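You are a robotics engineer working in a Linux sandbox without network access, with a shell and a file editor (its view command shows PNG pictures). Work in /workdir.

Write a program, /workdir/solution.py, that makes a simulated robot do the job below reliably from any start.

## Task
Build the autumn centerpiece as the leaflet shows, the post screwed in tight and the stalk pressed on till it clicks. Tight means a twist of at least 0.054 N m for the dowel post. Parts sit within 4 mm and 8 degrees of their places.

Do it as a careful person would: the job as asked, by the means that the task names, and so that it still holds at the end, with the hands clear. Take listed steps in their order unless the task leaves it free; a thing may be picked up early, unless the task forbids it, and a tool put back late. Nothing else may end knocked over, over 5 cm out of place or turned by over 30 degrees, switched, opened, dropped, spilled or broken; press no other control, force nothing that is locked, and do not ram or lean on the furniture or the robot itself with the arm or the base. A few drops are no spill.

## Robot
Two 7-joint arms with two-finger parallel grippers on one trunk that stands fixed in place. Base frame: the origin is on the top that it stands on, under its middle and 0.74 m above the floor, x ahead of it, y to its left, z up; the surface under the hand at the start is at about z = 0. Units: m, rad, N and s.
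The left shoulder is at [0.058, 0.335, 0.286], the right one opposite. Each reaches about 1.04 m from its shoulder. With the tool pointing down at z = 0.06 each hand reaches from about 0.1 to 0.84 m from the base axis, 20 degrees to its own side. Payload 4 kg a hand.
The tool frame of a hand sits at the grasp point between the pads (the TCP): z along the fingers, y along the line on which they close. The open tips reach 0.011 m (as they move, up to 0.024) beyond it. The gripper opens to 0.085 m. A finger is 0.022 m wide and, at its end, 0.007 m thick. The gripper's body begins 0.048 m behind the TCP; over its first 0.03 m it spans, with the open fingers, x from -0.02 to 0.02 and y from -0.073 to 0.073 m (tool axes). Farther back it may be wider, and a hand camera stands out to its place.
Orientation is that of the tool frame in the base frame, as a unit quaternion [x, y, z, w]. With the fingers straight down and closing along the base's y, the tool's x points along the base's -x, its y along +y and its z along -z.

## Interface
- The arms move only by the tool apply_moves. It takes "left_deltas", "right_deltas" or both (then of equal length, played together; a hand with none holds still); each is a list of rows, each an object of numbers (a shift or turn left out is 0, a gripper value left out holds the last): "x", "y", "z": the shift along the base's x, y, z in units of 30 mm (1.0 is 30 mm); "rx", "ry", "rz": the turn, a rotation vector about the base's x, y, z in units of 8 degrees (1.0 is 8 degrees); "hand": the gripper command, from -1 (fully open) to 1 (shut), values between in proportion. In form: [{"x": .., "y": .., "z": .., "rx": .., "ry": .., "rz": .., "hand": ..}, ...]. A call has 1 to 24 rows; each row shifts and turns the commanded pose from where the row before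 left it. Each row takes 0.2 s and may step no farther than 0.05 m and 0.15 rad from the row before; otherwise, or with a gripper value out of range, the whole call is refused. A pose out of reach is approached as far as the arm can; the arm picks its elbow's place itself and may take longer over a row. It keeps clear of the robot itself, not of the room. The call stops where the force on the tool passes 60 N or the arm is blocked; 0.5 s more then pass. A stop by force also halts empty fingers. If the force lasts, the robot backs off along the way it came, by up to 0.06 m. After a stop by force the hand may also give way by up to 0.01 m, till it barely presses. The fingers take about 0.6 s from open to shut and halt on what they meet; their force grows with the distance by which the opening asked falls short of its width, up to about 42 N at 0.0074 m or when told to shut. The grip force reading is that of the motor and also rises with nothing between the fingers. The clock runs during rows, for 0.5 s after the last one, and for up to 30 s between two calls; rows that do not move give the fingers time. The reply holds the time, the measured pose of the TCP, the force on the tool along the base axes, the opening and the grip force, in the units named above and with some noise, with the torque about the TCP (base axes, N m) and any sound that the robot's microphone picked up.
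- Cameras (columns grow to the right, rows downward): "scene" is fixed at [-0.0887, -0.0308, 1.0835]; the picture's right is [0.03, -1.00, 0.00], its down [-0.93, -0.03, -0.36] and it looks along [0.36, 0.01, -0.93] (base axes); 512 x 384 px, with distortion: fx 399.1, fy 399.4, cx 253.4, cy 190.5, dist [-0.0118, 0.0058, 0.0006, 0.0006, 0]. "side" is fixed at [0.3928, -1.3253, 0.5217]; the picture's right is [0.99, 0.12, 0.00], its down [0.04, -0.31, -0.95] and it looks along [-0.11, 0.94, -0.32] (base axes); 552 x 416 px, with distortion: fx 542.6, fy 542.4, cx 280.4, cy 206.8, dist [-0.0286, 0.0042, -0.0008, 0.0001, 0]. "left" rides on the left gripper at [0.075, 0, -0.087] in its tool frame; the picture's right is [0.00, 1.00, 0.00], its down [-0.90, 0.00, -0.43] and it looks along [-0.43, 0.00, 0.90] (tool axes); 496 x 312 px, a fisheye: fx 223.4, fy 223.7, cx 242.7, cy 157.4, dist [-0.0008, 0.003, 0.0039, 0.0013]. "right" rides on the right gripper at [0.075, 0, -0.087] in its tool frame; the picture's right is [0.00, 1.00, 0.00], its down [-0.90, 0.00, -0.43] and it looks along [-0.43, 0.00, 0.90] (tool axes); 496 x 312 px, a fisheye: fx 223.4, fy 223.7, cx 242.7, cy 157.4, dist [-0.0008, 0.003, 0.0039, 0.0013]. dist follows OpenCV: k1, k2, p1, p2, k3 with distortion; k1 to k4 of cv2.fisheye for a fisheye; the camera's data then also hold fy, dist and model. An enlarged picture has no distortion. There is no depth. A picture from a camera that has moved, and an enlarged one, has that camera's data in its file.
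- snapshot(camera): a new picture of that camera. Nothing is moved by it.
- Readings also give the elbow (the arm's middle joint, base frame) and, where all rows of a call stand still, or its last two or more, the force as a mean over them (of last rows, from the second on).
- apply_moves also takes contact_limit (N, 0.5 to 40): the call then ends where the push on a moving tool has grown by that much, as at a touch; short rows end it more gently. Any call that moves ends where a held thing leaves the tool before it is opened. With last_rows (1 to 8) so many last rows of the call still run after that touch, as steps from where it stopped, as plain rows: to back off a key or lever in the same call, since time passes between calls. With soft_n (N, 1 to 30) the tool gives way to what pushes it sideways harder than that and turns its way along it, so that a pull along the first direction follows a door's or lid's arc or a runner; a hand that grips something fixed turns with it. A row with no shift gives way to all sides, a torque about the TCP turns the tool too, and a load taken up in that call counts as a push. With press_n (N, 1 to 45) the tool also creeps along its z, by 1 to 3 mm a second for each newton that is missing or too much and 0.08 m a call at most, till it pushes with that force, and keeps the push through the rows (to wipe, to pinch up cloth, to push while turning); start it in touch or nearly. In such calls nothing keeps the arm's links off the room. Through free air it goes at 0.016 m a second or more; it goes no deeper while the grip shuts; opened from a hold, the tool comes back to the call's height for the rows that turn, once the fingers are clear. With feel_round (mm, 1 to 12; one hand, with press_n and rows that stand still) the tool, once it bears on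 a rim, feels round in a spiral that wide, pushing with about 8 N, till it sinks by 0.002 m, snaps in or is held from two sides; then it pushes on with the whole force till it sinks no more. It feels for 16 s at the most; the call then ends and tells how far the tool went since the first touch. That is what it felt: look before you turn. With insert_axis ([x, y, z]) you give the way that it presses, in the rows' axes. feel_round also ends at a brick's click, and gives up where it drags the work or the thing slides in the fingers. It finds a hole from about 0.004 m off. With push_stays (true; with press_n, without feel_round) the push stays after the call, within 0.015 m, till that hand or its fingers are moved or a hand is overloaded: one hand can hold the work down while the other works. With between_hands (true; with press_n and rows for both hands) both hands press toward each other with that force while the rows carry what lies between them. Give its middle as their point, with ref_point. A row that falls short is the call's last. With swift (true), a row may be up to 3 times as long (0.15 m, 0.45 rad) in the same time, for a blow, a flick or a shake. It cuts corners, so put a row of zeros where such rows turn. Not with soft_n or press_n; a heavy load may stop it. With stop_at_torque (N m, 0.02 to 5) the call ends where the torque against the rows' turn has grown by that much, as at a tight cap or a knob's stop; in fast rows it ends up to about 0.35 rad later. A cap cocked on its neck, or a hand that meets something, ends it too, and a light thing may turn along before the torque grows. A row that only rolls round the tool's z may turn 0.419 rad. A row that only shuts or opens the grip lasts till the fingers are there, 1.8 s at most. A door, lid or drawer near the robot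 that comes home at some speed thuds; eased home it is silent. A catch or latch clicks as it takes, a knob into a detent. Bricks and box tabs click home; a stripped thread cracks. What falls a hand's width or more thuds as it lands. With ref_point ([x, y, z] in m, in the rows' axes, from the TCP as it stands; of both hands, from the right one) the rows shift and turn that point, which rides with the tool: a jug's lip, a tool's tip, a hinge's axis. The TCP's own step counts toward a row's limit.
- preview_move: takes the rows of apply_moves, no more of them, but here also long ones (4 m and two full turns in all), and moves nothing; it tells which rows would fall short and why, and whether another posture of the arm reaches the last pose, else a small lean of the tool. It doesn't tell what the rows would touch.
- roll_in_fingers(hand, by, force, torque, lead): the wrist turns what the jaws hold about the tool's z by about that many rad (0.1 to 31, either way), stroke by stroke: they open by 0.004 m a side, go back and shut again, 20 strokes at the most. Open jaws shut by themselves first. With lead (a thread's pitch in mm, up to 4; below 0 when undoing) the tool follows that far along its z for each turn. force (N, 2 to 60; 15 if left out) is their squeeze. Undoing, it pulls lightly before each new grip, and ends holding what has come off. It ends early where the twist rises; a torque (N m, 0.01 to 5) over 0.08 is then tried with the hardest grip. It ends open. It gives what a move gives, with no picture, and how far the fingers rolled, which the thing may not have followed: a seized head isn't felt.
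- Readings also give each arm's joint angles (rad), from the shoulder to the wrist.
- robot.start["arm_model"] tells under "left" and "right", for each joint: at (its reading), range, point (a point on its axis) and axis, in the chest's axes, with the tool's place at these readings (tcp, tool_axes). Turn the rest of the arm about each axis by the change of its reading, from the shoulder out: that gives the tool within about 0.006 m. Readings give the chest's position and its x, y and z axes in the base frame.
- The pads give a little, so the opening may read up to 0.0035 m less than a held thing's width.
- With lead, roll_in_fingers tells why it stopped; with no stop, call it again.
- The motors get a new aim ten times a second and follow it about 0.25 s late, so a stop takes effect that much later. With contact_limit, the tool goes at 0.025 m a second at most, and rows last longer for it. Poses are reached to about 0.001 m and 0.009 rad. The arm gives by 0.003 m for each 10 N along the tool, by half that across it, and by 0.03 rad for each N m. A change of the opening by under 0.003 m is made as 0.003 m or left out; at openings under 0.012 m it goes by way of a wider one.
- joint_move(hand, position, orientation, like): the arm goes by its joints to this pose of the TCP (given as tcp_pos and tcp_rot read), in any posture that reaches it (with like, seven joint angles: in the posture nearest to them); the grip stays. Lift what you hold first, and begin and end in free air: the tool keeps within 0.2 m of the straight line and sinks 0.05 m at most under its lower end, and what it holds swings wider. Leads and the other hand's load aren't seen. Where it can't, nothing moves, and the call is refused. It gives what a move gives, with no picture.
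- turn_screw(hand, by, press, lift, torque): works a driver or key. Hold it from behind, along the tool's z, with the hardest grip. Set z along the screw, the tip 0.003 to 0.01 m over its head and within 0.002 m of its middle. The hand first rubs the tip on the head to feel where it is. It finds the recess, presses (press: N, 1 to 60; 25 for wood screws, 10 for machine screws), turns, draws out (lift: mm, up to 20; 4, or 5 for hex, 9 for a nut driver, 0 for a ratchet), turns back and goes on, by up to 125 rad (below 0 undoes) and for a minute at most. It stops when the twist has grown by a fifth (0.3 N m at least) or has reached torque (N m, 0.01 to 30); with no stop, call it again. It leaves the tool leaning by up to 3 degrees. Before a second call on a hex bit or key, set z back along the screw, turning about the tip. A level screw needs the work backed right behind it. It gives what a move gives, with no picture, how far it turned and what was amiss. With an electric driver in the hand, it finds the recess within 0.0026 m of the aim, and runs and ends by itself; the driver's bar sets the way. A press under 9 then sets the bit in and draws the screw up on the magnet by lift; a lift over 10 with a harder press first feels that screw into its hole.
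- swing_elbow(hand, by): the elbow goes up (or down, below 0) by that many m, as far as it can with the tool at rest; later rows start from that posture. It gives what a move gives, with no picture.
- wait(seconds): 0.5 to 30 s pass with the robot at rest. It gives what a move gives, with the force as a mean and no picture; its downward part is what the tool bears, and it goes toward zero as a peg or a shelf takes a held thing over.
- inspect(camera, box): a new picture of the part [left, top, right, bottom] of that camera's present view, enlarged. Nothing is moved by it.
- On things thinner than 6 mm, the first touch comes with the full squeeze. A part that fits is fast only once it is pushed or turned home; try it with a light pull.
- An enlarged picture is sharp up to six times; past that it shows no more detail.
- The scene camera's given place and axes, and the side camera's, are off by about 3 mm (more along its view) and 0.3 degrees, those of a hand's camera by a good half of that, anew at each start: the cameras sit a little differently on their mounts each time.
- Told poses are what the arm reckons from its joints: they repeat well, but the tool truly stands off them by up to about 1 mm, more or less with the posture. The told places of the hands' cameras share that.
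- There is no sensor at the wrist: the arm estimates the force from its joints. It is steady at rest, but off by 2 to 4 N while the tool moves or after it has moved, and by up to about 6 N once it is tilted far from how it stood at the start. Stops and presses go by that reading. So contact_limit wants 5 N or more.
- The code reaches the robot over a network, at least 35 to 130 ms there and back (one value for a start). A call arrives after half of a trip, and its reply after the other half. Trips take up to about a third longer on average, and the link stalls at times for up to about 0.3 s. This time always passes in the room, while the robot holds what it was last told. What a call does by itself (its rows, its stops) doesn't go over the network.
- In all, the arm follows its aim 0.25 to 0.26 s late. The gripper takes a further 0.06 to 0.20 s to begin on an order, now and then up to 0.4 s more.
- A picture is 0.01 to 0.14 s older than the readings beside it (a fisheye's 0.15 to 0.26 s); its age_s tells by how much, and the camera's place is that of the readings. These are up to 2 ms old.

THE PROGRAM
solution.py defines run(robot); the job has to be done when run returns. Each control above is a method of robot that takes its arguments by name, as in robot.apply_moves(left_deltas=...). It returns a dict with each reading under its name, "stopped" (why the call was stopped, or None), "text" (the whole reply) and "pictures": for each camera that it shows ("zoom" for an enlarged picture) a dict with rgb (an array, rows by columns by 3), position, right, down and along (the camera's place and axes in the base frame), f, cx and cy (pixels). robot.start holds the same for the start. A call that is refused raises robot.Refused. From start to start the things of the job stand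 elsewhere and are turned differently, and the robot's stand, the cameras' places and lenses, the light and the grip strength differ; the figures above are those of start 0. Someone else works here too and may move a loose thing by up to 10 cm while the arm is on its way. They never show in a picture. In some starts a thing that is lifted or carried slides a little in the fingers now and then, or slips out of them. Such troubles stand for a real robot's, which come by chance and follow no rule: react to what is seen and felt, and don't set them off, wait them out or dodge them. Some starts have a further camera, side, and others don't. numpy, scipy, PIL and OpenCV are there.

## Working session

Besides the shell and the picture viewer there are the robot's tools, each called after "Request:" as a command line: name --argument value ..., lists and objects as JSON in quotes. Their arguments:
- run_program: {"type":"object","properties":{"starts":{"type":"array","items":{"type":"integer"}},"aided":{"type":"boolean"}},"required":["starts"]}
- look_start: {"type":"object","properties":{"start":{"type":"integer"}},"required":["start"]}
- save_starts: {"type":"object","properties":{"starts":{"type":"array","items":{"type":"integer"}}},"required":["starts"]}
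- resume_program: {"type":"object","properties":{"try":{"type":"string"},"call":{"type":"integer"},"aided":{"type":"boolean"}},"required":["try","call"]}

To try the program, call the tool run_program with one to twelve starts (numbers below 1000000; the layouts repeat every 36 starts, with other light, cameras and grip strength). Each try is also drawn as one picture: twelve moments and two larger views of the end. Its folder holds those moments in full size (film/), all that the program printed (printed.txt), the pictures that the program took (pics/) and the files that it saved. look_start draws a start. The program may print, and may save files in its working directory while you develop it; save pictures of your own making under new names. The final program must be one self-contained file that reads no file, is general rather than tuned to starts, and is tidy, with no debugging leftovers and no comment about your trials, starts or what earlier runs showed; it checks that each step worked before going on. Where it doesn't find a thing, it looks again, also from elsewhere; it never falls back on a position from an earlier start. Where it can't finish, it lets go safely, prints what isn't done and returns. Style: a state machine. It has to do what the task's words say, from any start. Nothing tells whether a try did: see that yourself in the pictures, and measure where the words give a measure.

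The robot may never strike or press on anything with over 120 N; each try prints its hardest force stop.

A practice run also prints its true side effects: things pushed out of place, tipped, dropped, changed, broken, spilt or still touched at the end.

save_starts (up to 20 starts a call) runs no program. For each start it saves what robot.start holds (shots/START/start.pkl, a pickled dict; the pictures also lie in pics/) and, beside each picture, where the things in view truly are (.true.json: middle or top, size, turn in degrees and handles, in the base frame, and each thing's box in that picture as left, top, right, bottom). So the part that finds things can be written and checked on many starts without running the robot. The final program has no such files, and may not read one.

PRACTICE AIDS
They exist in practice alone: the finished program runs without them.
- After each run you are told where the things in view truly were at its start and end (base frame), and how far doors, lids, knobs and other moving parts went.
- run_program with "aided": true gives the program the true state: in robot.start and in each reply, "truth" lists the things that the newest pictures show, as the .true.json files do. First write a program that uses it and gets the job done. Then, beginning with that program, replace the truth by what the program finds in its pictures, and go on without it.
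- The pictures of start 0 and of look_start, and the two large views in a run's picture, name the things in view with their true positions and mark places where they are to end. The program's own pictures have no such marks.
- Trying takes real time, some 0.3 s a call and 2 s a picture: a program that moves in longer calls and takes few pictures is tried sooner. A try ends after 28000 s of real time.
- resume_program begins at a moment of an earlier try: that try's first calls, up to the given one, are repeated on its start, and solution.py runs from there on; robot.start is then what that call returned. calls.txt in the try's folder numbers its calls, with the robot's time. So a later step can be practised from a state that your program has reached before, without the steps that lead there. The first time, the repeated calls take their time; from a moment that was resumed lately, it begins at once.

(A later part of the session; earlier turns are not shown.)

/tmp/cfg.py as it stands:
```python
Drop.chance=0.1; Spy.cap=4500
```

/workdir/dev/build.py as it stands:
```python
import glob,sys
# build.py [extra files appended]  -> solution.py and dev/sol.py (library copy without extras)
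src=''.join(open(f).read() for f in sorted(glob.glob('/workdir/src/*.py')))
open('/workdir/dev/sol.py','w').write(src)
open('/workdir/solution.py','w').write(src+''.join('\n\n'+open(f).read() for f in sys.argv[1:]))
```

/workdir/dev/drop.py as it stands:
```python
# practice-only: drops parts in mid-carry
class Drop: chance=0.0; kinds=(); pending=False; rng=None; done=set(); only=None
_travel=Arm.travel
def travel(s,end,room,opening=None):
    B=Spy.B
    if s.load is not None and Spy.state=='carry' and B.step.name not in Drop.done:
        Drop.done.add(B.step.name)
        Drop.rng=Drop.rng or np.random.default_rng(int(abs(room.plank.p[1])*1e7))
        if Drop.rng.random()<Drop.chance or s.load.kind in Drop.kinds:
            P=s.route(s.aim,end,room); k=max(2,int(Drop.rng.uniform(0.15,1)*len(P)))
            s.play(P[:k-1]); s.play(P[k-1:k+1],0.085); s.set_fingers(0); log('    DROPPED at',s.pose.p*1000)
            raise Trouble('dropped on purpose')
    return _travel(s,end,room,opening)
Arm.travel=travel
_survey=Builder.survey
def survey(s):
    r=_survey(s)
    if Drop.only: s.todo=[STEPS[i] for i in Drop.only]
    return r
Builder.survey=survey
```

Request:
run_program --starts '[24,25,26,27,28,29,30,31,32,33,34,35]'

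```text
start 24: the program ran to its end; ended at 1367 s after 831 calls; force stops 0; side effects: none; picture: runs/035_start24/film.png
truly, at the start (base frame, m): centerpiece plank middle [0.249, 0.015, 0.016], turned -90.0 degrees; large wooden leaf middle [0.345, 0.291, 0.021], turned -90.0 degrees; orange wooden pumpkin middle [0.26, 0.296, 0.03], turned 74.0 degrees; small wooden leaf middle [0.347, -0.221, 0.021], turned -90.0 degrees; lilac wooden pumpkin middle [0.124, -0.227, 0.018], turned 160.0 degrees; cream wooden pumpkin middle [0.425, 0.167, 0.014], turned 25.0 degrees; candle holder middle [0.12, 0.241, 0.016], turned -112.0 degrees; dinner candle middle [0.445, 0.402, 0.063], turned -90.0 degrees; pegged pine cone middle [0.391, 0.386, 0.044], turned -64.0 degrees; candle holder middle [0.322, -0.372, 0.025], turned 106.0 degrees; dinner candle middle [0.445, -0.33, 0.063], turned -90.0 degrees; pegged pine cone middle [0.44, -0.235, 0.044], turned -90.0 degrees; red silk dahlia middle [0.255, 0.402, 0.04], turned -90.0 degrees; yellow silk dahlia middle [0.169, -0.322, 0.031], turned 13.0 degrees; pink silk dahlia middle [0.249, -0.397, 0.031], turned -49.0 degrees; dowel post middle [0.445, 0.33, 0.078], turned -90.0 degrees
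truly, at the end (base frame, m): centerpiece plank middle [0.249, 0.014, 0.016], turned -90.0 degrees; large wooden leaf middle [0.264, 0.015, 0.033], turned -91.0 degrees; orange wooden pumpkin middle [0.264, 0.014, 0.057], turned 150.0 degrees; small wooden leaf middle [0.264, 0.013, 0.08], turned 90.0 degrees; lilac wooden pumpkin middle [0.265, 0.014, 0.1], turned -166.0 degrees; cream wooden pumpkin middle [0.265, 0.014, 0.132], turned -122.0 degrees; candle holder middle [0.25, 0.142, 0.037], turned -16.0 degrees; dinner candle middle [0.25, 0.142, 0.089], turned -158.0 degrees; pegged pine cone middle [0.282, 0.086, 0.048], turned -20.0 degrees; candle holder middle [0.248, -0.113, 0.037], turned 166.0 degrees; dinner candle middle [0.249, -0.113, 0.089], turned -30.0 degrees; pegged pine cone middle [0.281, -0.058, 0.048], turned 135.0 degrees; red silk dahlia middle [0.209, 0.074, 0.046], turned -26.0 degrees; yellow silk dahlia middle [0.202, 0.015, 0.046], turned 155.0 degrees; pink silk dahlia middle [0.209, -0.045, 0.046], turned -79.0 degrees; dowel post middle [0.264, 0.014, 0.09], turned -29.0 degrees
carry: the right arm was stopped on its way: stopped in row 11 (right hand): the held thing left the tool; the commanded pose is now the measured one

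start 25: the program ran to its end; ended at 1263 s after 698 calls; force stops 0; side effects: none; picture: runs/035_start25/film.png
truly, at the start (base frame, m): centerpiece plank middle [0.25, 0.005, 0.016], turned 151.0 degrees; large wooden leaf middle [0.345, 0.291, 0.021], turned -90.0 degrees; orange wooden pumpkin middle [0.248, 0.245, 0.03], turned 105.0 degrees; small wooden leaf middle [0.347, -0.221, 0.021], turned -90.0 degrees; lilac wooden pumpkin middle [0.09, -0.205, 0.018], turned 4.0 degrees; cream wooden pumpkin middle [0.421, 0.25, 0.023], turned 8.0 degrees; candle holder middle [0.14, 0.264, 0.016], turned 39.0 degrees; dinner candle middle [0.445, 0.402, 0.063], turned -90.0 degrees; pegged pine cone middle [0.347, 0.402, 0.044], turned -90.0 degrees; candle holder middle [0.524, -0.331, 0.017], turned -88.0 degrees; dinner candle middle [0.445, -0.33, 0.063], turned -90.0 degrees; pegged pine cone middle [0.486, -0.272, 0.044], turned 92.0 degrees; red silk dahlia middle [0.255, 0.402, 0.04], turned -90.0 degrees; yellow silk dahlia middle [0.246, -0.299, 0.04], turned 8.0 degrees; pink silk dahlia middle [0.226, -0.379, 0.04], turned -1.0 degrees; dowel post middle [0.445, 0.33, 0.078], turned -90.0 degrees
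truly, at the end (base frame, m): centerpiece plank middle [0.249, 0.004, 0.016], turned 151.0 degrees; large wooden leaf middle [0.243, -0.01, 0.033], turned 151.0 degrees; orange wooden pumpkin middle [0.242, -0.009, 0.057], turned 128.0 degrees; small wooden leaf middle [0.241, -0.009, 0.08], turned -29.0 degrees; lilac wooden pumpkin middle [0.242, -0.008, 0.1], turned -100.0 degrees; cream wooden pumpkin middle [0.243, -0.009, 0.132], turned -37.0 degrees; candle holder middle [0.138, 0.067, 0.037], turned 107.0 degrees; dinner candle middle [0.138, 0.067, 0.089], turned 174.0 degrees; pegged pine cone middle [0.171, 0.011, 0.048], turned 162.0 degrees; candle holder middle [0.362, -0.057, 0.037], turned -109.0 degrees; dinner candle middle [0.361, -0.056, 0.089], turned -59.0 degrees; pegged pine cone middle [0.297, -0.058, 0.048], turned -27.0 degrees; red silk dahlia middle [0.321, 0.01, 0.046], turned -89.0 degrees; yellow silk dahlia middle [0.272, 0.046, 0.046], turned 62.0 degrees; pink silk dahlia middle [0.216, 0.068, 0.046], turned 150.0 degrees; dowel post middle [0.242, -0.009, 0.09], turned -125.0 degrees

start 26: the program ran to its end; ended at 1221 s after 706 calls; force stops 0; side effects: none; picture: runs/035_start26/film.png
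truly, at the start (base frame, m): centerpiece plank middle [0.292, 0.215, 0.016], turned 34.0 degrees; large wooden leaf middle [0.345, 0.491, 0.021], turned -90.0 degrees; orange wooden pumpkin middle [0.094, 0.423, 0.021], turned -90.0 degrees; small wooden leaf middle [0.347, -0.021, 0.021], turned -90.0 degrees; lilac wooden pumpkin middle [0.257, -0.018, 0.027], turned -88.0 degrees; cream wooden pumpkin middle [0.44, 0.46, 0.023], turned -90.0 degrees; candle holder middle [0.247, 0.378, 0.017], turned -4.0 degrees; dinner candle middle [0.445, 0.602, 0.063], turned -90.0 degrees; pegged pine cone middle [0.319, 0.622, 0.044], turned -98.0 degrees; candle holder middle [0.471, -0.225, 0.017], turned 2.0 degrees; dinner candle middle [0.445, -0.13, 0.063], turned -90.0 degrees; pegged pine cone middle [0.402, 0.014, 0.044], turned -89.0 degrees; red silk dahlia middle [0.255, 0.602, 0.04], turned -90.0 degrees; yellow silk dahlia middle [0.067, -0.109, 0.031], turned 133.0 degrees; pink silk dahlia middle [0.218, -0.098, 0.04], turned -140.0 degrees; dowel post middle [0.445, 0.53, 0.078], turned -90.0 degrees
truly, at the end (base frame, m): centerpiece plank middle [0.292, 0.215, 0.016], turned 34.0 degrees; large wooden leaf middle [0.284, 0.228, 0.033], turned -145.0 degrees; orange wooden pumpkin middle [0.283, 0.227, 0.057], turned -123.0 degrees; small wooden leaf middle [0.284, 0.228, 0.08], turned -146.0 degrees; lilac wooden pumpkin middle [0.283, 0.227, 0.1], turned 72.0 degrees; cream wooden pumpkin middle [0.284, 0.227, 0.132], turned -70.0 degrees; candle holder middle [0.398, 0.287, 0.037], turned 133.0 degrees; dinner candle middle [0.399, 0.287, 0.089], turned -123.0 degrees; pegged pine cone middle [0.333, 0.282, 0.048], turned -11.0 degrees;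 candle holder middle [0.187, 0.143, 0.037], turned -97.0 degrees; dinner candle middle [0.187, 0.143, 0.089], turned -26.0 degrees; pegged pine cone middle [0.214, 0.201, 0.048], turned -32.0 degrees; red silk dahlia middle [0.264, 0.147, 0.046], turned 114.0 degrees; yellow silk dahlia middle [0.318, 0.177, 0.046], turned 10.0 degrees; pink silk dahlia middle [0.364, 0.216, 0.046], turned 172.0 degrees; dowel post middle [0.283, 0.228, 0.09], turned -143.0 degrees
lower: the red dahlia sticks on its way down

start 27: the program ran to its end; ended at 1209 s after 672 calls; force stops 0; side effects: none; picture: runs/035_start27/film.png
truly, at the start (base frame, m): centerpiece plank middle [0.288, 0.015, 0.016], turned 46.0 degrees; large wooden leaf middle [0.345, 0.291, 0.021], turned -90.0 degrees; orange wooden pumpkin middle [0.162, 0.299, 0.021], turned -174.0 degrees; small wooden leaf middle [0.347, -0.221, 0.021], turned -90.0 degrees; lilac wooden pumpkin middle [0.226, -0.234, 0.027], turned -112.0 degrees; cream wooden pumpkin middle [0.415, 0.277, 0.023], turned 139.0 degrees; candle holder middle [0.201, 0.219, 0.016], turned 92.0 degrees; dinner candle middle [0.445, 0.402, 0.063], turned -90.0 degrees; pegged pine cone middle [0.348, 0.433, 0.044], turned 54.0 degrees; candle holder middle [0.464, -0.426, 0.017], turned 175.0 degrees; dinner candle middle [0.445, -0.33, 0.063], turned -90.0 degrees; pegged pine cone middle [0.411, -0.248, 0.044], turned -52.0 degrees; red silk dahlia middle [0.258, 0.424, 0.04], turned -93.0 degrees; yellow silk dahlia middle [0.148, -0.287, 0.031], turned 73.0 degrees; pink silk dahlia middle [0.151, -0.371, 0.031], turned 0.0 degrees; dowel post middle [0.445, 0.33, 0.078], turned -90.0 degrees
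truly, at the end (base frame, m): centerpiece plank middle [0.288, 0.015, 0.016], turned 46.0 degrees; large wooden leaf middle [0.278, 0.026, 0.033], turned -134.0 degrees; orange wooden pumpkin middle [0.277, 0.025, 0.057], turned -105.0 degrees; small wooden leaf middle [0.278, 0.026, 0.08], turned -133.0 degrees; lilac wooden pumpkin middle [0.277, 0.025, 0.1], turned -148.0 degrees; cream wooden pumpkin middle [0.277, 0.025, 0.132], turned 110.0 degrees; candle holder middle [0.378, 0.107, 0.037], turned 114.0 degrees; dinner candle middle [0.378, 0.107, 0.089], turned -142.0 degrees; pegged pine cone middle [0.315, 0.089, 0.048], turned -170.0 degrees; candle holder middle [0.199, -0.076, 0.037], turned 4.0 degrees; dinner candle middle [0.199, -0.075, 0.089], turned -21.0 degrees; pegged pine cone middle [0.215, -0.014, 0.048], turned 106.0 degrees; red silk dahlia middle [0.275, -0.056, 0.046], turned 95.0 degrees; yellow silk dahlia middle [0.322, -0.018, 0.046], turned -1.0 degrees; pink silk dahlia middle [0.358, 0.03, 0.046], turned 23.0 degrees; dowel post middle [0.277, 0.026, 0.09], turned -156.0 degrees

start 28: the program ran to its end; ended at 1284 s after 712 calls; force stops 0; side effects: none; picture: runs/035_start28/film.png
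truly, at the start (base frame, m): centerpiece plank middle [0.305, -0.151, 0.016], turned -167.0 degrees; large wooden leaf middle [0.345, 0.191, 0.021], turned -90.0 degrees; orange wooden pumpkin middle [0.225, 0.158, 0.03], turned 162.0 degrees; small wooden leaf middle [0.347, -0.321, 0.021], turned -90.0 degrees; lilac wooden pumpkin middle [0.16, -0.35, 0.018], turned 44.0 degrees; cream wooden pumpkin middle [0.543, 0.25, 0.014], turned -159.0 degrees; candle holder middle [0.252, 0.23, 0.025], turned -90.0 degrees; dinner candle middle [0.445, 0.302, 0.063], turned -90.0 degrees; pegged pine cone middle [0.376, 0.295, 0.044], turned 75.0 degrees; candle holder middle [0.445, -0.526, 0.017], turned -178.0 degrees; dinner candle middle [0.445, -0.43, 0.063], turned -90.0 degrees; pegged pine cone middle [0.455, -0.371, 0.044], turned 67.0 degrees; red silk dahlia middle [0.255, 0.302, 0.04], turned -90.0 degrees; yellow silk dahlia middle [0.252, -0.38, 0.04], turned -90.0 degrees; pink silk dahlia middle [0.205, -0.476, 0.031], turned -33.0 degrees; dowel post middle [0.445, 0.23, 0.078], turned -90.0 degrees
truly, at the end (base frame, m): centerpiece plank middle [0.305, -0.151, 0.016], turned -167.0 degrees; large wooden leaf middle [0.31, -0.166, 0.033], turned -166.0 degrees; orange wooden pumpkin middle [0.308, -0.165, 0.057], turned -65.0 degrees; small wooden leaf middle [0.308, -0.166, 0.08], turned 12.0 degrees; lilac wooden pumpkin middle [0.309, -0.165, 0.1], turned 49.0 degrees; cream wooden pumpkin middle [0.309, -0.166, 0.132], turned -168.0 degrees; candle holder middle [0.431, -0.121, 0.037], turned 13.0 degrees; dinner candle middle [0.431, -0.122, 0.089], turned -17.0 degrees; pegged pine cone middle [0.383, -0.166, 0.048], turned 89.0 degrees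; candle holder middle [0.181, -0.181, 0.037], turned -132.0 degrees; dinner candle middle [0.182, -0.18, 0.089], turned 14.0 degrees; pegged pine cone middle [0.243, -0.199, 0.048], turned 28.0 degrees; red silk dahlia middle [0.354, -0.098, 0.046], turned -39.0 degrees; yellow silk dahlia middle [0.294, -0.104, 0.046], turned 3.0 degrees; pink silk dahlia middle [0.238, -0.126, 0.046], turned 131.0 degrees; dowel post middle [0.309, -0.166, 0.09], turned -129.0 degrees

start 29: the program ran to its end; ended at 1235 s after 694 calls; force stops 0; side effects: none; picture: runs/035_start29/film.png
truly, at the start (base frame, m): centerpiece plank middle [0.243, -0.048, 0.016], turned 24.0 degrees; large wooden leaf middle [0.295, 0.191, 0.021], turned -90.0 degrees; orange wooden pumpkin middle [0.085, 0.19, 0.021], turned 138.0 degrees; small wooden leaf middle [0.297, -0.321, 0.021], turned -90.0 degrees; lilac wooden pumpkin middle [0.164, -0.297, 0.027], turned -75.0 degrees; cream wooden pumpkin middle [0.367, 0.147, 0.023], turned 46.0 degrees; candle holder middle [0.202, 0.23, 0.025], turned -90.0 degrees; dinner candle middle [0.395, 0.302, 0.063], turned -90.0 degrees; pegged pine cone middle [0.244, 0.308, 0.044], turned -96.0 degrees; candle holder middle [0.354, -0.288, 0.025], turned -52.0 degrees; dinner candle middle [0.395, -0.43, 0.063], turned -90.0 degrees; pegged pine cone middle [0.36, -0.355, 0.044], turned 125.0 degrees; red silk dahlia middle [0.17, 0.132, 0.04], turned -18.0 degrees; yellow silk dahlia middle [0.098, -0.452, 0.031], turned 151.0 degrees; pink silk dahlia middle [0.202, -0.455, 0.04], turned -90.0 degrees; dowel post middle [0.395, 0.23, 0.078], turned -90.0 degrees
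truly, at the end (base frame, m): centerpiece plank middle [0.243, -0.047, 0.016], turned 24.0 degrees; large wooden leaf middle [0.238, -0.033, 0.033], turned -156.0 degrees; orange wooden pumpkin middle [0.236, -0.034, 0.057], turned -137.0 degrees; small wooden leaf middle [0.238, -0.033, 0.08], turned -154.0 degrees; lilac wooden pumpkin middle [0.236, -0.034, 0.1], turned -66.0 degrees; cream wooden pumpkin middle [0.236, -0.034, 0.132], turned -11.0 degrees; candle holder middle [0.36, 0.005, 0.037], turned -89.0 degrees; dinner candle middle [0.36, 0.004, 0.089], turned -133.0 degrees; pegged pine cone middle [0.295, 0.011, 0.048], turned -27.0 degrees; candle holder middle [0.126, -0.099, 0.037], turned 33.0 degrees; dinner candle middle [0.126, -0.099, 0.089], turned 17.0 degrees; pegged pine cone middle [0.164, -0.047, 0.048], turned -97.0 degrees; red silk dahlia middle [0.204, -0.109, 0.046], turned -129.0 degrees; yellow silk dahlia middle [0.262, -0.09, 0.046], turned 175.0 degrees; pink silk dahlia middle [0.314, -0.059, 0.046], turned 69.0 degrees; dowel post middle [0.236, -0.034, 0.09], turned -134.0 degrees
grasp: the pink dahlia has moved

start 30: the program ran to its end; ended at 1362 s after 826 calls; force stops 0; side effects: none; picture: runs/035_start30/film.png
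truly, at the start (base frame, m): centerpiece plank middle [0.221, 0.012, 0.016], turned -89.0 degrees; large wooden leaf middle [0.345, 0.291, 0.021], turned -90.0 degrees; orange wooden pumpkin middle [0.206, 0.212, 0.025], turned -103.0 degrees; small wooden leaf middle [0.347, -0.221, 0.021], turned -90.0 degrees; lilac wooden pumpkin middle [0.25, -0.208, 0.027], turned -90.0 degrees; cream wooden pumpkin middle [0.414, 0.163, 0.014], turned -105.0 degrees; candle holder middle [0.131, 0.208, 0.016], turned 95.0 degrees; dinner candle middle [0.445, 0.402, 0.063], turned -90.0 degrees; pegged pine cone middle [0.39, 0.399, 0.044], turned 121.0 degrees; candle holder middle [0.386, -0.311, 0.025], turned 15.0 degrees; dinner candle middle [0.445, -0.33, 0.063], turned -90.0 degrees; pegged pine cone middle [0.455, -0.388, 0.044], turned -1.0 degrees; red silk dahlia middle [0.255, 0.402, 0.04], turned -90.0 degrees; yellow silk dahlia middle [0.252, -0.28, 0.04], turned -90.0 degrees; pink silk dahlia middle [0.136, -0.274, 0.031], turned 96.0 degrees; dowel post middle [0.445, 0.33, 0.078], turned -90.0 degrees
truly, at the end (base frame, m): centerpiece plank middle [0.221, 0.012, 0.016], turned -89.0 degrees; large wooden leaf middle [0.236, 0.014, 0.033], turned -88.0 degrees; orange wooden pumpkin middle [0.237, 0.012, 0.057], turned -77.0 degrees; small wooden leaf middle [0.236, 0.013, 0.08], turned -86.0 degrees; lilac wooden pumpkin middle [0.236, 0.012, 0.1], turned -58.0 degrees; cream wooden pumpkin middle [0.236, 0.012, 0.132], turned -142.0 degrees; candle holder middle [0.219, 0.14, 0.037], turned -159.0 degrees; dinner candle middle [0.219, 0.14, 0.089], turned -126.0 degrees; pegged pine cone middle [0.252, 0.084, 0.048], turned -177.0 degrees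; candle holder middle [0.224, -0.116, 0.037], turned 76.0 degrees; dinner candle middle [0.224, -0.115, 0.089], turned -21.0 degrees; pegged pine cone middle [0.255, -0.06, 0.048], turned 29.0 degrees; red silk dahlia middle [0.18, 0.071, 0.046], turned 136.0 degrees; yellow silk dahlia middle [0.174, 0.011, 0.046], turned 76.0 degrees; pink silk dahlia middle [0.182, -0.049, 0.046], turned 7.0 degrees; dowel post middle [0.236, 0.012, 0.09], turned -6.0 degrees
grasp: the cream pumpkin has moved
locate: the cream pumpkin is not where it was

start 31: the program ran to its end; ended at 1165 s after 672 calls; force stops 0; side effects: none; picture: runs/035_start31/film.png
truly, at the start (base frame, m): centerpiece plank middle [0.234, -0.083, 0.016], turned 92.0 degrees; large wooden leaf middle [0.345, 0.191, 0.021], turned -90.0 degrees; orange wooden pumpkin middle [0.124, 0.202, 0.021], turned -175.0 degrees; small wooden leaf middle [0.347, -0.321, 0.021], turned -90.0 degrees; lilac wooden pumpkin middle [0.217, -0.299, 0.027], turned -103.0 degrees; cream wooden pumpkin middle [0.44, 0.16, 0.023], turned -90.0 degrees; candle holder middle [0.132, 0.13, 0.016], turned 100.0 degrees; dinner candle middle [0.445, 0.302, 0.063], turned -90.0 degrees; pegged pine cone middle [0.317, 0.285, 0.044], turned -17.0 degrees; candle holder middle [0.396, -0.469, 0.025], turned 155.0 degrees; dinner candle middle [0.445, -0.43, 0.063], turned -90.0 degrees; pegged pine cone middle [0.498, -0.382, 0.035], turned 114.0 degrees; red silk dahlia middle [0.228, 0.223, 0.04], turned 153.0 degrees; yellow silk dahlia middle [0.153, -0.383, 0.031], turned -174.0 degrees; pink silk dahlia middle [0.218, -0.495, 0.031], turned -133.0 degrees; dowel post middle [0.445, 0.23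, 0.078], turned -90.0 degrees
truly, at the end (base frame, m): centerpiece plank middle [0.234, -0.083, 0.016], turned 92.0 degrees; large wooden leaf middle [0.218, -0.082, 0.033], turned -87.0 degrees; orange wooden pumpkin middle [0.218, -0.083, 0.057], turned -83.0 degrees; small wooden leaf middle [0.219, -0.082, 0.08], turned -89.0 degrees; lilac wooden pumpkin middle [0.219, -0.083, 0.1], turned -62.0 degrees; cream wooden pumpkin middle [0.219, -0.083, 0.132], turned -67.0 degrees; candle holder middle [0.231, 0.045, 0.037], turned -145.0 degrees; dinner candle middle [0.231, 0.045, 0.089], turned -141.0 degrees; pegged pine cone middle [0.2, -0.012, 0.048], turned 149.0 degrees; candle holder middle [0.238, -0.21, 0.037], turned -109.0 degrees; dinner candle middle [0.239, -0.211, 0.089], turned -43.0 degrees; pegged pine cone middle [0.204, -0.156, 0.048], turned -35.0 degrees; red silk dahlia middle [0.275, -0.141, 0.046], turned 109.0 degrees; yellow silk dahlia middle [0.281, -0.082, 0.046], turned -142.0 degrees; pink silk dahlia middle [0.272, -0.021, 0.046], turned -48.0 degrees; dowel post middle [0.219, -0.083, 0.09], turned -130.0 degrees

start 32: the program ran to its end; ended at 1870 s after 1016 calls; force stops 0; side effects: none; picture: runs/035_start32/film.png
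truly, at the start (base frame, m): centerpiece plank middle [0.252, -0.135, 0.016], turned -15.0 degrees; large wooden leaf middle [0.295, 0.141, 0.021], turned -90.0 degrees; orange wooden pumpkin middle [0.177, 0.086, 0.03], turned 177.0 degrees; small wooden leaf middle [0.297, -0.371, 0.021], turned -90.0 degrees; lilac wooden pumpkin middle [0.208, -0.367, 0.027], turned 178.0 degrees; cream wooden pumpkin middle [0.269, 0.278, 0.023], turned 111.0 degrees; candle holder middle [0.004, 0.103, 0.016], turned 144.0 degrees; dinner candle middle [0.395, 0.252, 0.063], turned -90.0 degrees; pegged pine cone middle [0.341, 0.256, 0.044], turned 166.0 degrees; candle holder middle [0.471, -0.399, 0.017], turned -90.0 degrees; dinner candle middle [0.395, -0.48, 0.063], turned -90.0 degrees; pegged pine cone middle [0.36, -0.549, 0.035], turned 111.0 degrees; red silk dahlia middle [0.186, 0.404, 0.014], turned -9.0 degrees; yellow silk dahlia middle [0.202, -0.43, 0.04], turned -90.0 degrees; pink silk dahlia middle [0.069, -0.442, 0.031], turned -148.0 degrees; dowel post middle [0.395, 0.18, 0.078], turned -90.0 degrees
truly, at the end (base frame, m): centerpiece plank middle [0.252, -0.135, 0.016], turned -15.0 degrees; large wooden leaf middle [0.258, -0.12, 0.033], turned 165.0 degrees; orange wooden pumpkin middle [0.256, -0.121, 0.057], turned 126.0 degrees; small wooden leaf middle [0.255, -0.12, 0.08], turned -14.0 degrees; lilac wooden pumpkin middle [0.256, -0.121, 0.1], turned 129.0 degrees; cream wooden pumpkin middle [0.256, -0.121, 0.132], turned 158.0 degrees; candle holder middle [0.129, -0.102, 0.037], turned 130.0 degrees; dinner candle middle [0.395, 0.252, 0.063], turned -90.0 degrees; pegged pine cone middle [0.191, -0.086, 0.048], turned -21.0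 degrees; candle holder middle [0.376, -0.167, 0.037], turned -25.0 degrees; dinner candle middle [0.395, -0.48, 0.063], turned -90.0 degrees; pegged pine cone middle [0.33, -0.122, 0.048], turned -159.0 degrees; red silk dahlia middle [0.186, 0.404, 0.014], turned -9.0 degrees; yellow silk dahlia middle [0.241, -0.181, 0.046], turned -141.0 degrees; pink silk dahlia middle [0.069, -0.442, 0.031], turned -148.0 degrees; dowel post middle [0.256, -0.12, 0.09], turned -138.0 degrees
lower: the yellow dahlia sticks on its way down
insert: the yellow dahlia does not go in
insert: the yellow dahlia does not go in
carry: the yellow dahlia cannot be brought to its place in this grip
carry: the yellow dahlia cannot be brought to its place in this grip
drag: the red dahlia lay where it could not be gripped
drag: the red dahlia lay where it could not be gripped
drag: the red dahlia lay where it could not be gripped
locate: the left arm fell short by 0.010 m
drag: the red dahlia lay where it could not be gripped
drag: the red dahlia lay where it could not be gripped
drag: the red dahlia lay where it could not be gripped
drag: the red dahlia lay where it could not be gripped
locate: the left arm fell short by 0.010 m
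drag: the red dahlia lay where it could not be gripped
drag: the red dahlia lay where it could not be gripped
drag: the red dahlia lay where it could not be gripped
drag: the red dahlia lay where it could not be gripped
locate: the left arm fell short by 0.011 m
drag: the red dahlia lay where it could not be gripped
not done: red dahlia at dahlia left
not done: pink dahlia at dahlia right
not done: candle at holder left
not done: candle at holder right

start 33: the program ran to its end; ended at 1324 s after 719 calls; force stops 0; side effects: none; picture: runs/035_start33/film.png
truly, at the start (base frame, m): centerpiece plank middle [0.271, 0.027, 0.016], turned -91.0 degrees; large wooden leaf middle [0.345, 0.291, 0.021], turned -90.0 degrees; orange wooden pumpkin middle [0.105, 0.217, 0.021], turned -35.0 degrees; small wooden leaf middle [0.347, -0.221, 0.021], turned -90.0 degrees; lilac wooden pumpkin middle [0.072, -0.16, 0.018], turned 161.0 degrees; cream wooden pumpkin middle [0.457, 0.198, 0.018], turned -1.0 degrees; candle holder middle [0.166, 0.318, 0.016], turned 89.0 degrees; dinner candle middle [0.445, 0.402, 0.063], turned -90.0 degrees; pegged pine cone middle [0.284, 0.338, 0.044], turned -177.0 degrees; candle holder middle [0.369, -0.362, 0.025], turned -39.0 degrees; dinner candle middle [0.445, -0.33, 0.063], turned -90.0 degrees; pegged pine cone middle [0.48, -0.229, 0.044], turned 98.0 degrees; red silk dahlia middle [0.257, 0.436, 0.04], turned -1.0 degrees; yellow silk dahlia middle [0.155, -0.32, 0.031], turned 158.0 degrees; pink silk dahlia middle [0.193, -0.459, 0.031], turned -165.0 degrees; dowel post middle [0.445, 0.33, 0.078], turned -90.0 degrees
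truly, at the end (base frame, m): centerpiece plank middle [0.278, 0.034, 0.016], turned -89.0 degrees; large wooden leaf middle [0.345, 0.291, 0.021], turned -90.0 degrees; orange wooden pumpkin middle [0.105, 0.217, 0.021], turned -35.0 degrees; small wooden leaf middle [0.347, -0.221, 0.021], turned -90.0 degrees; lilac wooden pumpkin middle [0.072, -0.16, 0.018], turned 161.0 degrees; cream wooden pumpkin middle [0.457, 0.198, 0.018], turned -1.0 degrees; candle holder middle [0.166, 0.318, 0.016], turned 89.0 degrees; dinner candle middle [0.445, 0.402, 0.063], turned -90.0 degrees; pegged pine cone middle [0.284, 0.338, 0.044], turned -177.0 degrees; candle holder middle [0.369, -0.362, 0.025], turned -39.0 degrees; dinner candle middle [0.445, -0.33, 0.063], turned -90.0 degrees; pegged pine cone middle [0.48, -0.229, 0.044], turned 98.0 degrees; red silk dahlia middle [0.257, 0.436, 0.04], turned -1.0 degrees; yellow silk dahlia middle [0.155, -0.32, 0.031], turned 158.0 degrees; pink silk dahlia middle [0.193, -0.459, 0.031], turned -165.0 degrees; dowel post middle [0.478, -0.005, 0.005], turned 155.0 degrees
carry: the left arm was stopped on its way: stopped in row 6 (left hand): the held thing left the tool; the commanded pose is now the measured one
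insert: the post does not go in
insert: the post does not go in
carry: the post cannot be brought to its place in this grip
insert: the left arm was stopped on its way: stopped in row 2 (left hand): the force on the tool changed by as much as was asked; the commanded pose now lies on the row's line, as far along as the tool got
carry: the left arm was stopped on its way: stopped in row 11 (left hand): the held thing left the tool; the commanded pose is now the measured one
locate: the post is not where it was
locate: the post is not where it was
search: the post is nowhere to be seen
locate: the post is not where it was
search: the post is nowhere to be seen
locate: the post is not where it was
search: the post is nowhere to be seen
not done: post at post
not done: large leaf at post
not done: orange pumpkin at post
not done: small leaf at post
not done: lilac pumpkin at post
not done: cream pumpkin at post
not done: stalk at post
not done: cone at cone left
not done: cone at cone right
not done: holder at holder left
not done: holder at holder right
not done: yellow dahlia at dahlia middle
not done: red dahlia at dahlia left
not done: pink dahlia at dahlia right
not done: candle at holder left
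not done: candle at holder right

start 34: the program ran to its end; ended at 1232 s after 705 calls; force stops 0; side effects: none; picture: runs/035_start34/film.png
truly, at the start (base frame, m): centerpiece plank middle [0.227, -0.218, 0.016], turned -91.0 degrees; large wooden leaf middle [0.295, 0.041, 0.021], turned -90.0 degrees; orange wooden pumpkin middle [0.208, 0.01, 0.03], turned -90.0 degrees; small wooden leaf middle [0.297, -0.471, 0.021], turned -90.0 degrees; lilac wooden pumpkin middle [0.087, -0.429, 0.018], turned -37.0 degrees; cream wooden pumpkin middle [0.407, -0.028, 0.023], turned -19.0 degrees; candle holder middle [0.202, 0.08, 0.025], turned -90.0 degrees; dinner candle middle [0.395, 0.152, 0.063], turned -90.0 degrees; pegged pine cone middle [0.297, 0.152, 0.044], turned -90.0 degrees; candle holder middle [0.263, -0.602, 0.025], turned 20.0 degrees; dinner candle middle [0.395, -0.58, 0.063], turned -90.0 degrees; pegged pine cone middle [0.402, -0.516, 0.044], turned 105.0 degrees; red silk dahlia middle [0.103, 0.05, 0.031], turned -135.0 degrees; yellow silk dahlia middle [0.081, -0.553, 0.031], turned 0.0 degrees; pink silk dahlia middle [0.04, -0.631, 0.031], turned -72.0 degrees; dowel post middle [0.395, 0.08, 0.078], turned -90.0 degrees
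truly, at the end (base frame, m): centerpiece plank middle [0.227, -0.218, 0.016], turned -91.0 degrees; large wooden leaf middle [0.243, -0.217, 0.033], turned -91.0 degrees; orange wooden pumpkin middle [0.243, -0.218, 0.057], turned -168.0 degrees; small wooden leaf middle [0.242, -0.219, 0.08], turned 85.0 degrees; lilac wooden pumpkin middle [0.242, -0.218, 0.1], turned 114.0 degrees; cream wooden pumpkin middle [0.242, -0.218, 0.132], turned 117.0 degrees; candle holder middle [0.229, -0.09, 0.037], turned -31.0 degrees; dinner candle middle [0.229, -0.091, 0.089], turned -158.0 degrees; pegged pine cone middle [0.26, -0.146, 0.048], turned 59.0 degrees; candle holder middle [0.226, -0.346, 0.037], turned 71.0 degrees; dinner candle middle [0.227, -0.345, 0.089], turned -16.0 degrees; pegged pine cone middle [0.259, -0.29, 0.048], turned -45.0 degrees; red silk dahlia middle [0.188, -0.157, 0.046], turned -91.0 degrees; yellow silk dahlia middle [0.18, -0.217, 0.046], turned -151.0 degrees; pink silk dahlia middle [0.187, -0.277, 0.046], turned -28.0 degrees; dowel post middle [0.242, -0.218, 0.09], turned -119.0 degrees

start 35: the program ran to its end; ended at 1260 s after 726 calls; force stops 0; side effects: none; picture: runs/035_start35/film.png
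truly, at the start (base frame, m): centerpiece plank middle [0.315, 0.233, 0.016], turned -66.0 degrees; large wooden leaf middle [0.345, 0.491, 0.021], turned -90.0 degrees; orange wooden pumpkin middle [0.115, 0.436, 0.021], turned 105.0 degrees; small wooden leaf middle [0.347, -0.021, 0.021], turned -90.0 degrees; lilac wooden pumpkin middle [0.098, 0.0, 0.018], turned -132.0 degrees; cream wooden pumpkin middle [0.418, 0.471, 0.023], turned 163.0 degrees; candle holder middle [0.248, 0.479, 0.025], turned -90.0 degrees; dinner candle middle [0.445, 0.602, 0.063], turned -90.0 degrees; pegged pine cone middle [0.347, 0.602, 0.044], turned -90.0 degrees; candle holder middle [0.309, -0.18, 0.025], turned -59.0 degrees; dinner candle middle [0.445, -0.13, 0.063], turned -90.0 degrees; pegged pine cone middle [0.264, -0.028, 0.044], turned -88.0 degrees; red silk dahlia middle [0.253, 0.551, 0.04], turned -68.0 degrees; yellow silk dahlia middle [0.252, -0.097, 0.04], turned 159.0 degrees; pink silk dahlia middle [0.123, -0.182, 0.031], turned -87.0 degrees; dowel post middle [0.445, 0.53, 0.078], turned -90.0 degrees
truly, at the end (base frame, m): centerpiece plank middle [0.316, 0.234, 0.016], turned -66.0 degrees; large wooden leaf middle [0.33, 0.239, 0.033], turned 114.0 degrees; orange wooden pumpkin middle [0.33, 0.24, 0.057], turned -29.0 degrees; small wooden leaf middle [0.33, 0.239, 0.08], turned 115.0 degrees; lilac wooden pumpkin middle [0.329, 0.241, 0.1], turned 159.0 degrees; cream wooden pumpkin middle [0.33, 0.241, 0.132], turned 162.0 degrees; candle holder middle [0.264, 0.351, 0.037], turned 174.0 degrees; dinner candle middle [0.264, 0.351, 0.089], turned -81.0 degrees; pegged pine cone middle [0.316, 0.313, 0.048], turned 69.0 degrees; candle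 holder middle [0.368, 0.117, 0.037], turned -103.0 degrees; dinner candle middle [0.368, 0.118, 0.089], turned -58.0 degrees; pegged pine cone middle [0.374, 0.182, 0.048], turned 110.0 degrees; red silk dahlia middle [0.255, 0.271, 0.046], turned -126.0 degrees; yellow silk dahlia middle [0.273, 0.215, 0.046], turned 10.0 degrees; pink silk dahlia middle [0.304, 0.163, 0.046], turned 140.0 degrees; dowel post middle [0.329, 0.24, 0.09], turned -126.0 degrees
locate: the post is not where it was
```

View /workdir/runs/035_start32/film.png

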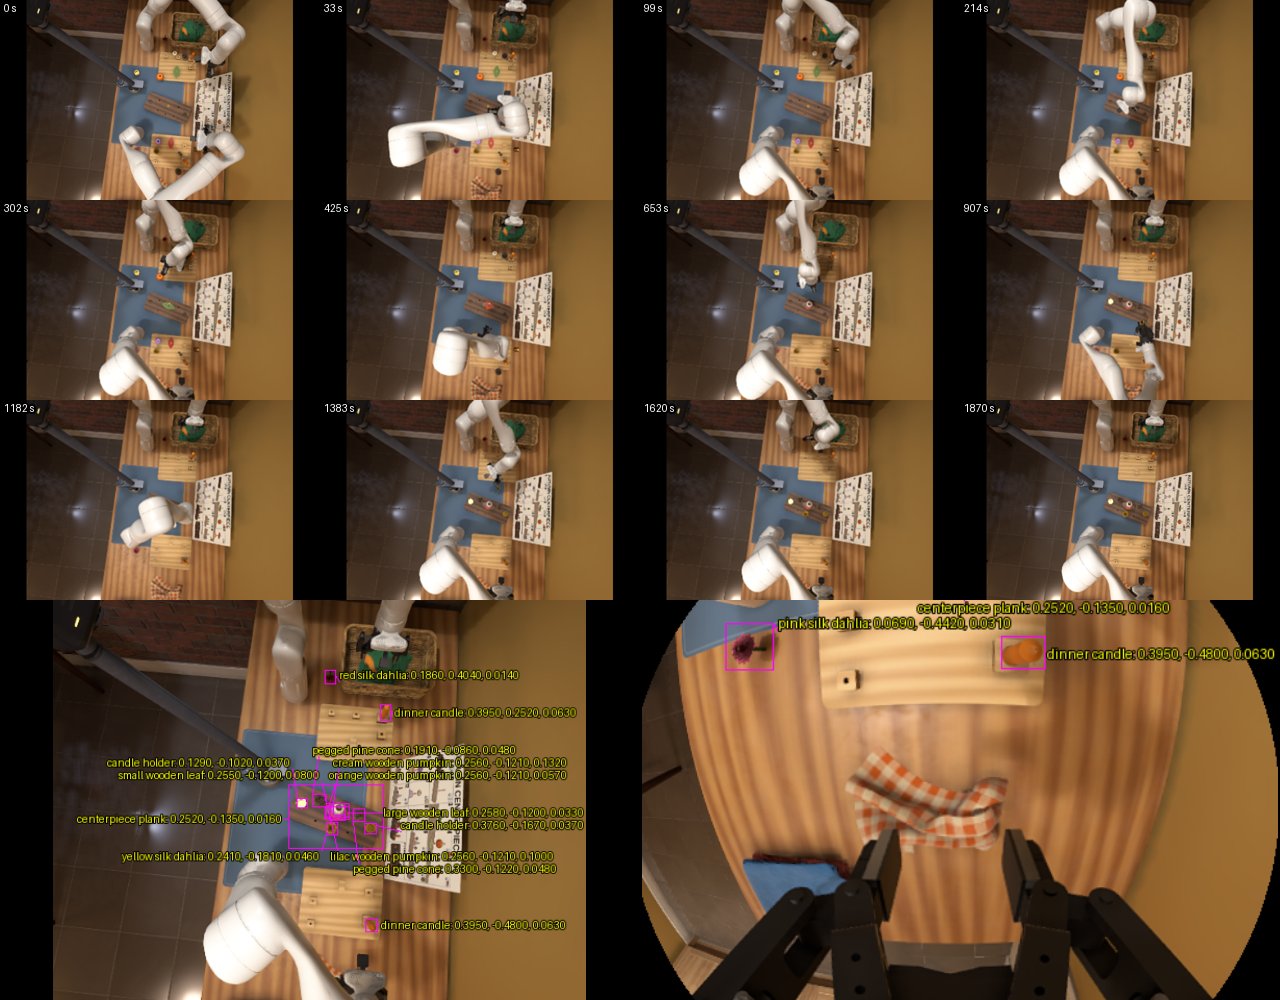

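View /workdir/runs/035_start33/film.png

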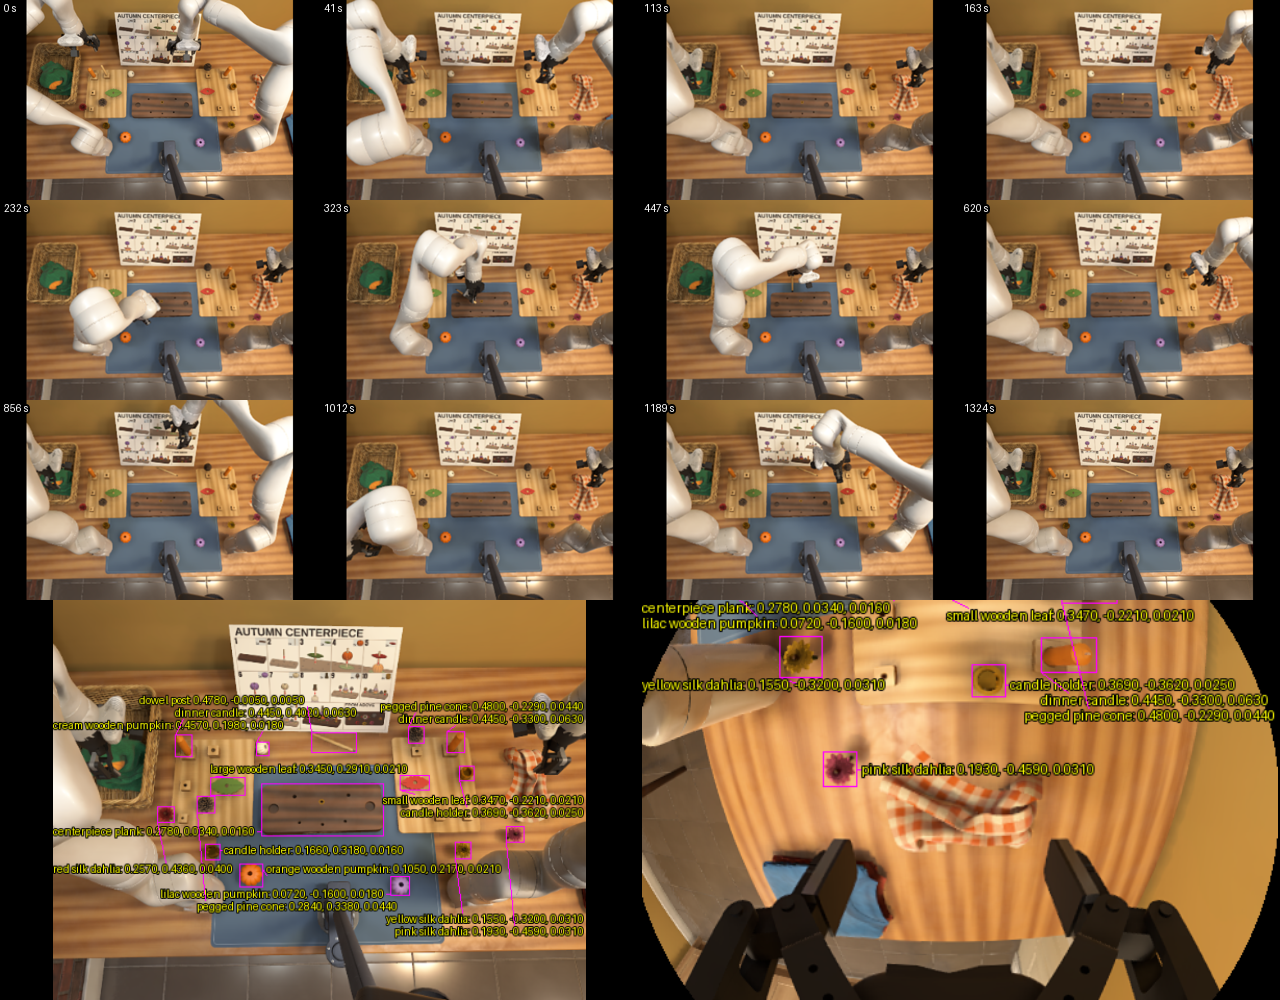

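```bash
cd /workdir && ls runs/035_start33 runs/035_start33/film; ls runs/035_start33/pics | wc -l; ls runs/035_start33/pics | head -8; head -c 600 runs/035_start33/calls.txt; cat runs/035_start33/pics/$(ls runs/035_start33/pics | grep json | sed -n 10p) | head -40
```

```text
runs/035_start33:
calls.txt
film
film.png
pics
printed.txt
solution.py

runs/035_start33/film:
00_0s.png
01_41s.png
02_113s.png
03_163s.png
04_232s.png
05_323s.png
06_447s.png
07_620s.png
08_856s.png
09_1012s.png
10_1189s.png
11_1324s.png
320
000_left.json
000_left.png
000_right.json
000_right.png
000_scene.json
000_scene.png
000_side.json
000_side.png
1 1.2 s apply_moves
2 1.2 s inspect
3 2.4 s apply_moves
4 2.4 s inspect
5 3.5 s apply_moves
6 4.8 s apply_moves
7 4.9 s inspect
8 6.1 s apply_moves
9 6.1 s inspect
10 7.2 s apply_moves
11 10.1 s apply_moves
12 13.1 s apply_moves
13 13.2 s inspect
14 13.2 s inspect
15 15.7 s swing_elbow
16 19.2 s apply_moves
17 22.8 s apply_moves
18 22.8 s inspect
19 22.9 s inspect
20 25.5 s apply_moves
21 26.3 s swing_elbow
22 28.9 s apply_moves
23 28.9 s inspect
24 29.0 s inspect
25 31.8 s apply_moves
26 34.3 s apply_moves
27 34.4 s inspect
28 34.4 s inspect
29 41.0 s swing_elbow
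30 43.4 s apply_moves
31 45.7{"position": [0.3087, -0.3277, 0.4693], "right": [1.0, -0.0014, -0.0036], "down": [-0.0003, -0.9593, 0.2826], "along": [-0.0039, -0.2826, -0.9593], "f": 453.8, "cx": 37.2, "cy": 439.2, "age_s": 0.181}
```

```bash
cd /workdir && echo 'Drop.only=[0,11,12]; Spy.cap=900' > /tmp/cfg.py && python3 dev/build.py dev/spy.py dev/drop.py /tmp/cfg.py
```

```text
(no output)
```

Request:
run_program --starts '[32,33]' --aided true

```text
start 32: the program ran to its end; ended at 841 s after 425 calls; force stops 0; side effects: none; picture: runs/036_start32/film.png
truly, at the start (base frame, m): centerpiece plank middle [0.252, -0.135, 0.016], turned -15.0 degrees; large wooden leaf middle [0.295, 0.141, 0.021], turned -90.0 degrees; orange wooden pumpkin middle [0.177, 0.086, 0.03], turned 177.0 degrees; small wooden leaf middle [0.297, -0.371, 0.021], turned -90.0 degrees; lilac wooden pumpkin middle [0.208, -0.367, 0.027], turned 178.0 degrees; cream wooden pumpkin middle [0.269, 0.278, 0.023], turned 111.0 degrees; candle holder middle [0.004, 0.103, 0.016], turned 144.0 degrees; dinner candle middle [0.395, 0.252, 0.063], turned -90.0 degrees; pegged pine cone middle [0.341, 0.256, 0.044], turned 166.0 degrees; candle holder middle [0.471, -0.399, 0.017], turned -90.0 degrees; dinner candle middle [0.395, -0.48, 0.063], turned -90.0 degrees; pegged pine cone middle [0.36, -0.549, 0.035], turned 111.0 degrees; red silk dahlia middle [0.186, 0.404, 0.014], turned -9.0 degrees; yellow silk dahlia middle [0.202, -0.43, 0.04], turned -90.0 degrees; pink silk dahlia middle [0.069, -0.442, 0.031], turned -148.0 degrees; dowel post middle [0.395, 0.18, 0.078], turned -90.0 degrees
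truly, at the end (base frame, m): centerpiece plank middle [0.252, -0.135, 0.016], turned -15.0 degrees; large wooden leaf middle [0.295, 0.141, 0.021], turned -90.0 degrees; orange wooden pumpkin middle [0.177, 0.086, 0.03], turned 177.0 degrees; small wooden leaf middle [0.296, -0.372, 0.021], turned -90.0 degrees; lilac wooden pumpkin middle [0.207, -0.367, 0.027], turned 178.0 degrees; cream wooden pumpkin middle [0.269, 0.278, 0.023], turned 111.0 degrees; candle holder middle [0.004, 0.103, 0.016], turned 144.0 degrees; dinner candle middle [0.395, 0.252, 0.063], turned -90.0 degrees; pegged pine cone middle [0.341, 0.256, 0.044], turned 166.0 degrees; candle holder middle [0.471, -0.399, 0.017], turned -90.0 degrees; dinner candle middle [0.394, -0.48, 0.063], turned -90.0 degrees; pegged pine cone middle [0.36, -0.549, 0.035], turned 111.0 degrees; red silk dahlia middle [0.186, 0.404, 0.014], turned -9.0 degrees; yellow silk dahlia middle [0.241, -0.181, 0.046], turned 65.0 degrees; pink silk dahlia middle [0.069, -0.442, 0.031], turned -148.0 degrees; dowel post middle [0.256, -0.12, 0.09], turned -132.0 degrees
SKIP red dahlia at dahlia left

start 33: the program ran to its end; ended at 928 s after 604 calls; force stops 0; side effects: cp cone1 is still touched; picture: runs/036_start33/film.png
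truly, at the start (base frame, m): centerpiece plank middle [0.271, 0.027, 0.016], turned -91.0 degrees; large wooden leaf middle [0.345, 0.291, 0.021], turned -90.0 degrees; orange wooden pumpkin middle [0.105, 0.217, 0.021], turned -35.0 degrees; small wooden leaf middle [0.347, -0.221, 0.021], turned -90.0 degrees; lilac wooden pumpkin middle [0.072, -0.16, 0.018], turned 161.0 degrees; cream wooden pumpkin middle [0.457, 0.198, 0.018], turned -1.0 degrees; candle holder middle [0.166, 0.318, 0.016], turned 89.0 degrees; dinner candle middle [0.445, 0.402, 0.063], turned -90.0 degrees; pegged pine cone middle [0.284, 0.338, 0.044], turned -177.0 degrees; candle holder middle [0.369, -0.362, 0.025], turned -39.0 degrees; dinner candle middle [0.445, -0.33, 0.063], turned -90.0 degrees; pegged pine cone middle [0.48, -0.229, 0.044], turned 98.0 degrees; red silk dahlia middle [0.257, 0.436, 0.04], turned -1.0 degrees; yellow silk dahlia middle [0.155, -0.32, 0.031], turned 158.0 degrees; pink silk dahlia middle [0.193, -0.459, 0.031], turned -165.0 degrees; dowel post middle [0.445, 0.33, 0.078], turned -90.0 degrees
truly, at the end (base frame, m): centerpiece plank middle [0.276, 0.03, 0.016], turned -90.0 degrees; large wooden leaf middle [0.345, 0.291, 0.021], turned -90.0 degrees; orange wooden pumpkin middle [0.105, 0.217, 0.021], turned -35.0 degrees; small wooden leaf middle [0.347, -0.221, 0.021], turned -90.0 degrees; lilac wooden pumpkin middle [0.072, -0.16, 0.018], turned 161.0 degrees; cream wooden pumpkin middle [0.457, 0.198, 0.018], turned -1.0 degrees; candle holder middle [0.166, 0.318, 0.016], turned 89.0 degrees; dinner candle middle [0.422, 0.099, 0.054], turned -60.0 degrees; pegged pine cone middle [0.428, -0.001, 0.021], turned -96.0 degrees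; candle holder middle [0.369, -0.362, 0.025], turned -39.0 degrees; dinner candle middle [0.421, -0.12, 0.054], turned -75.0 degrees; pegged pine cone middle [0.48, -0.229, 0.044], turned 98.0 degrees; red silk dahlia middle [0.236, 0.09, 0.046], turned 104.0 degrees; yellow silk dahlia middle [0.228, 0.032, 0.046], turned -71.0 degrees; pink silk dahlia middle [0.236, -0.03, 0.046], turned -165.0 degrees; dowel post middle [0.291, 0.03, 0.09], turned -155.0 degrees
SKIP candle at holder right
SKIP candle at holder left
```

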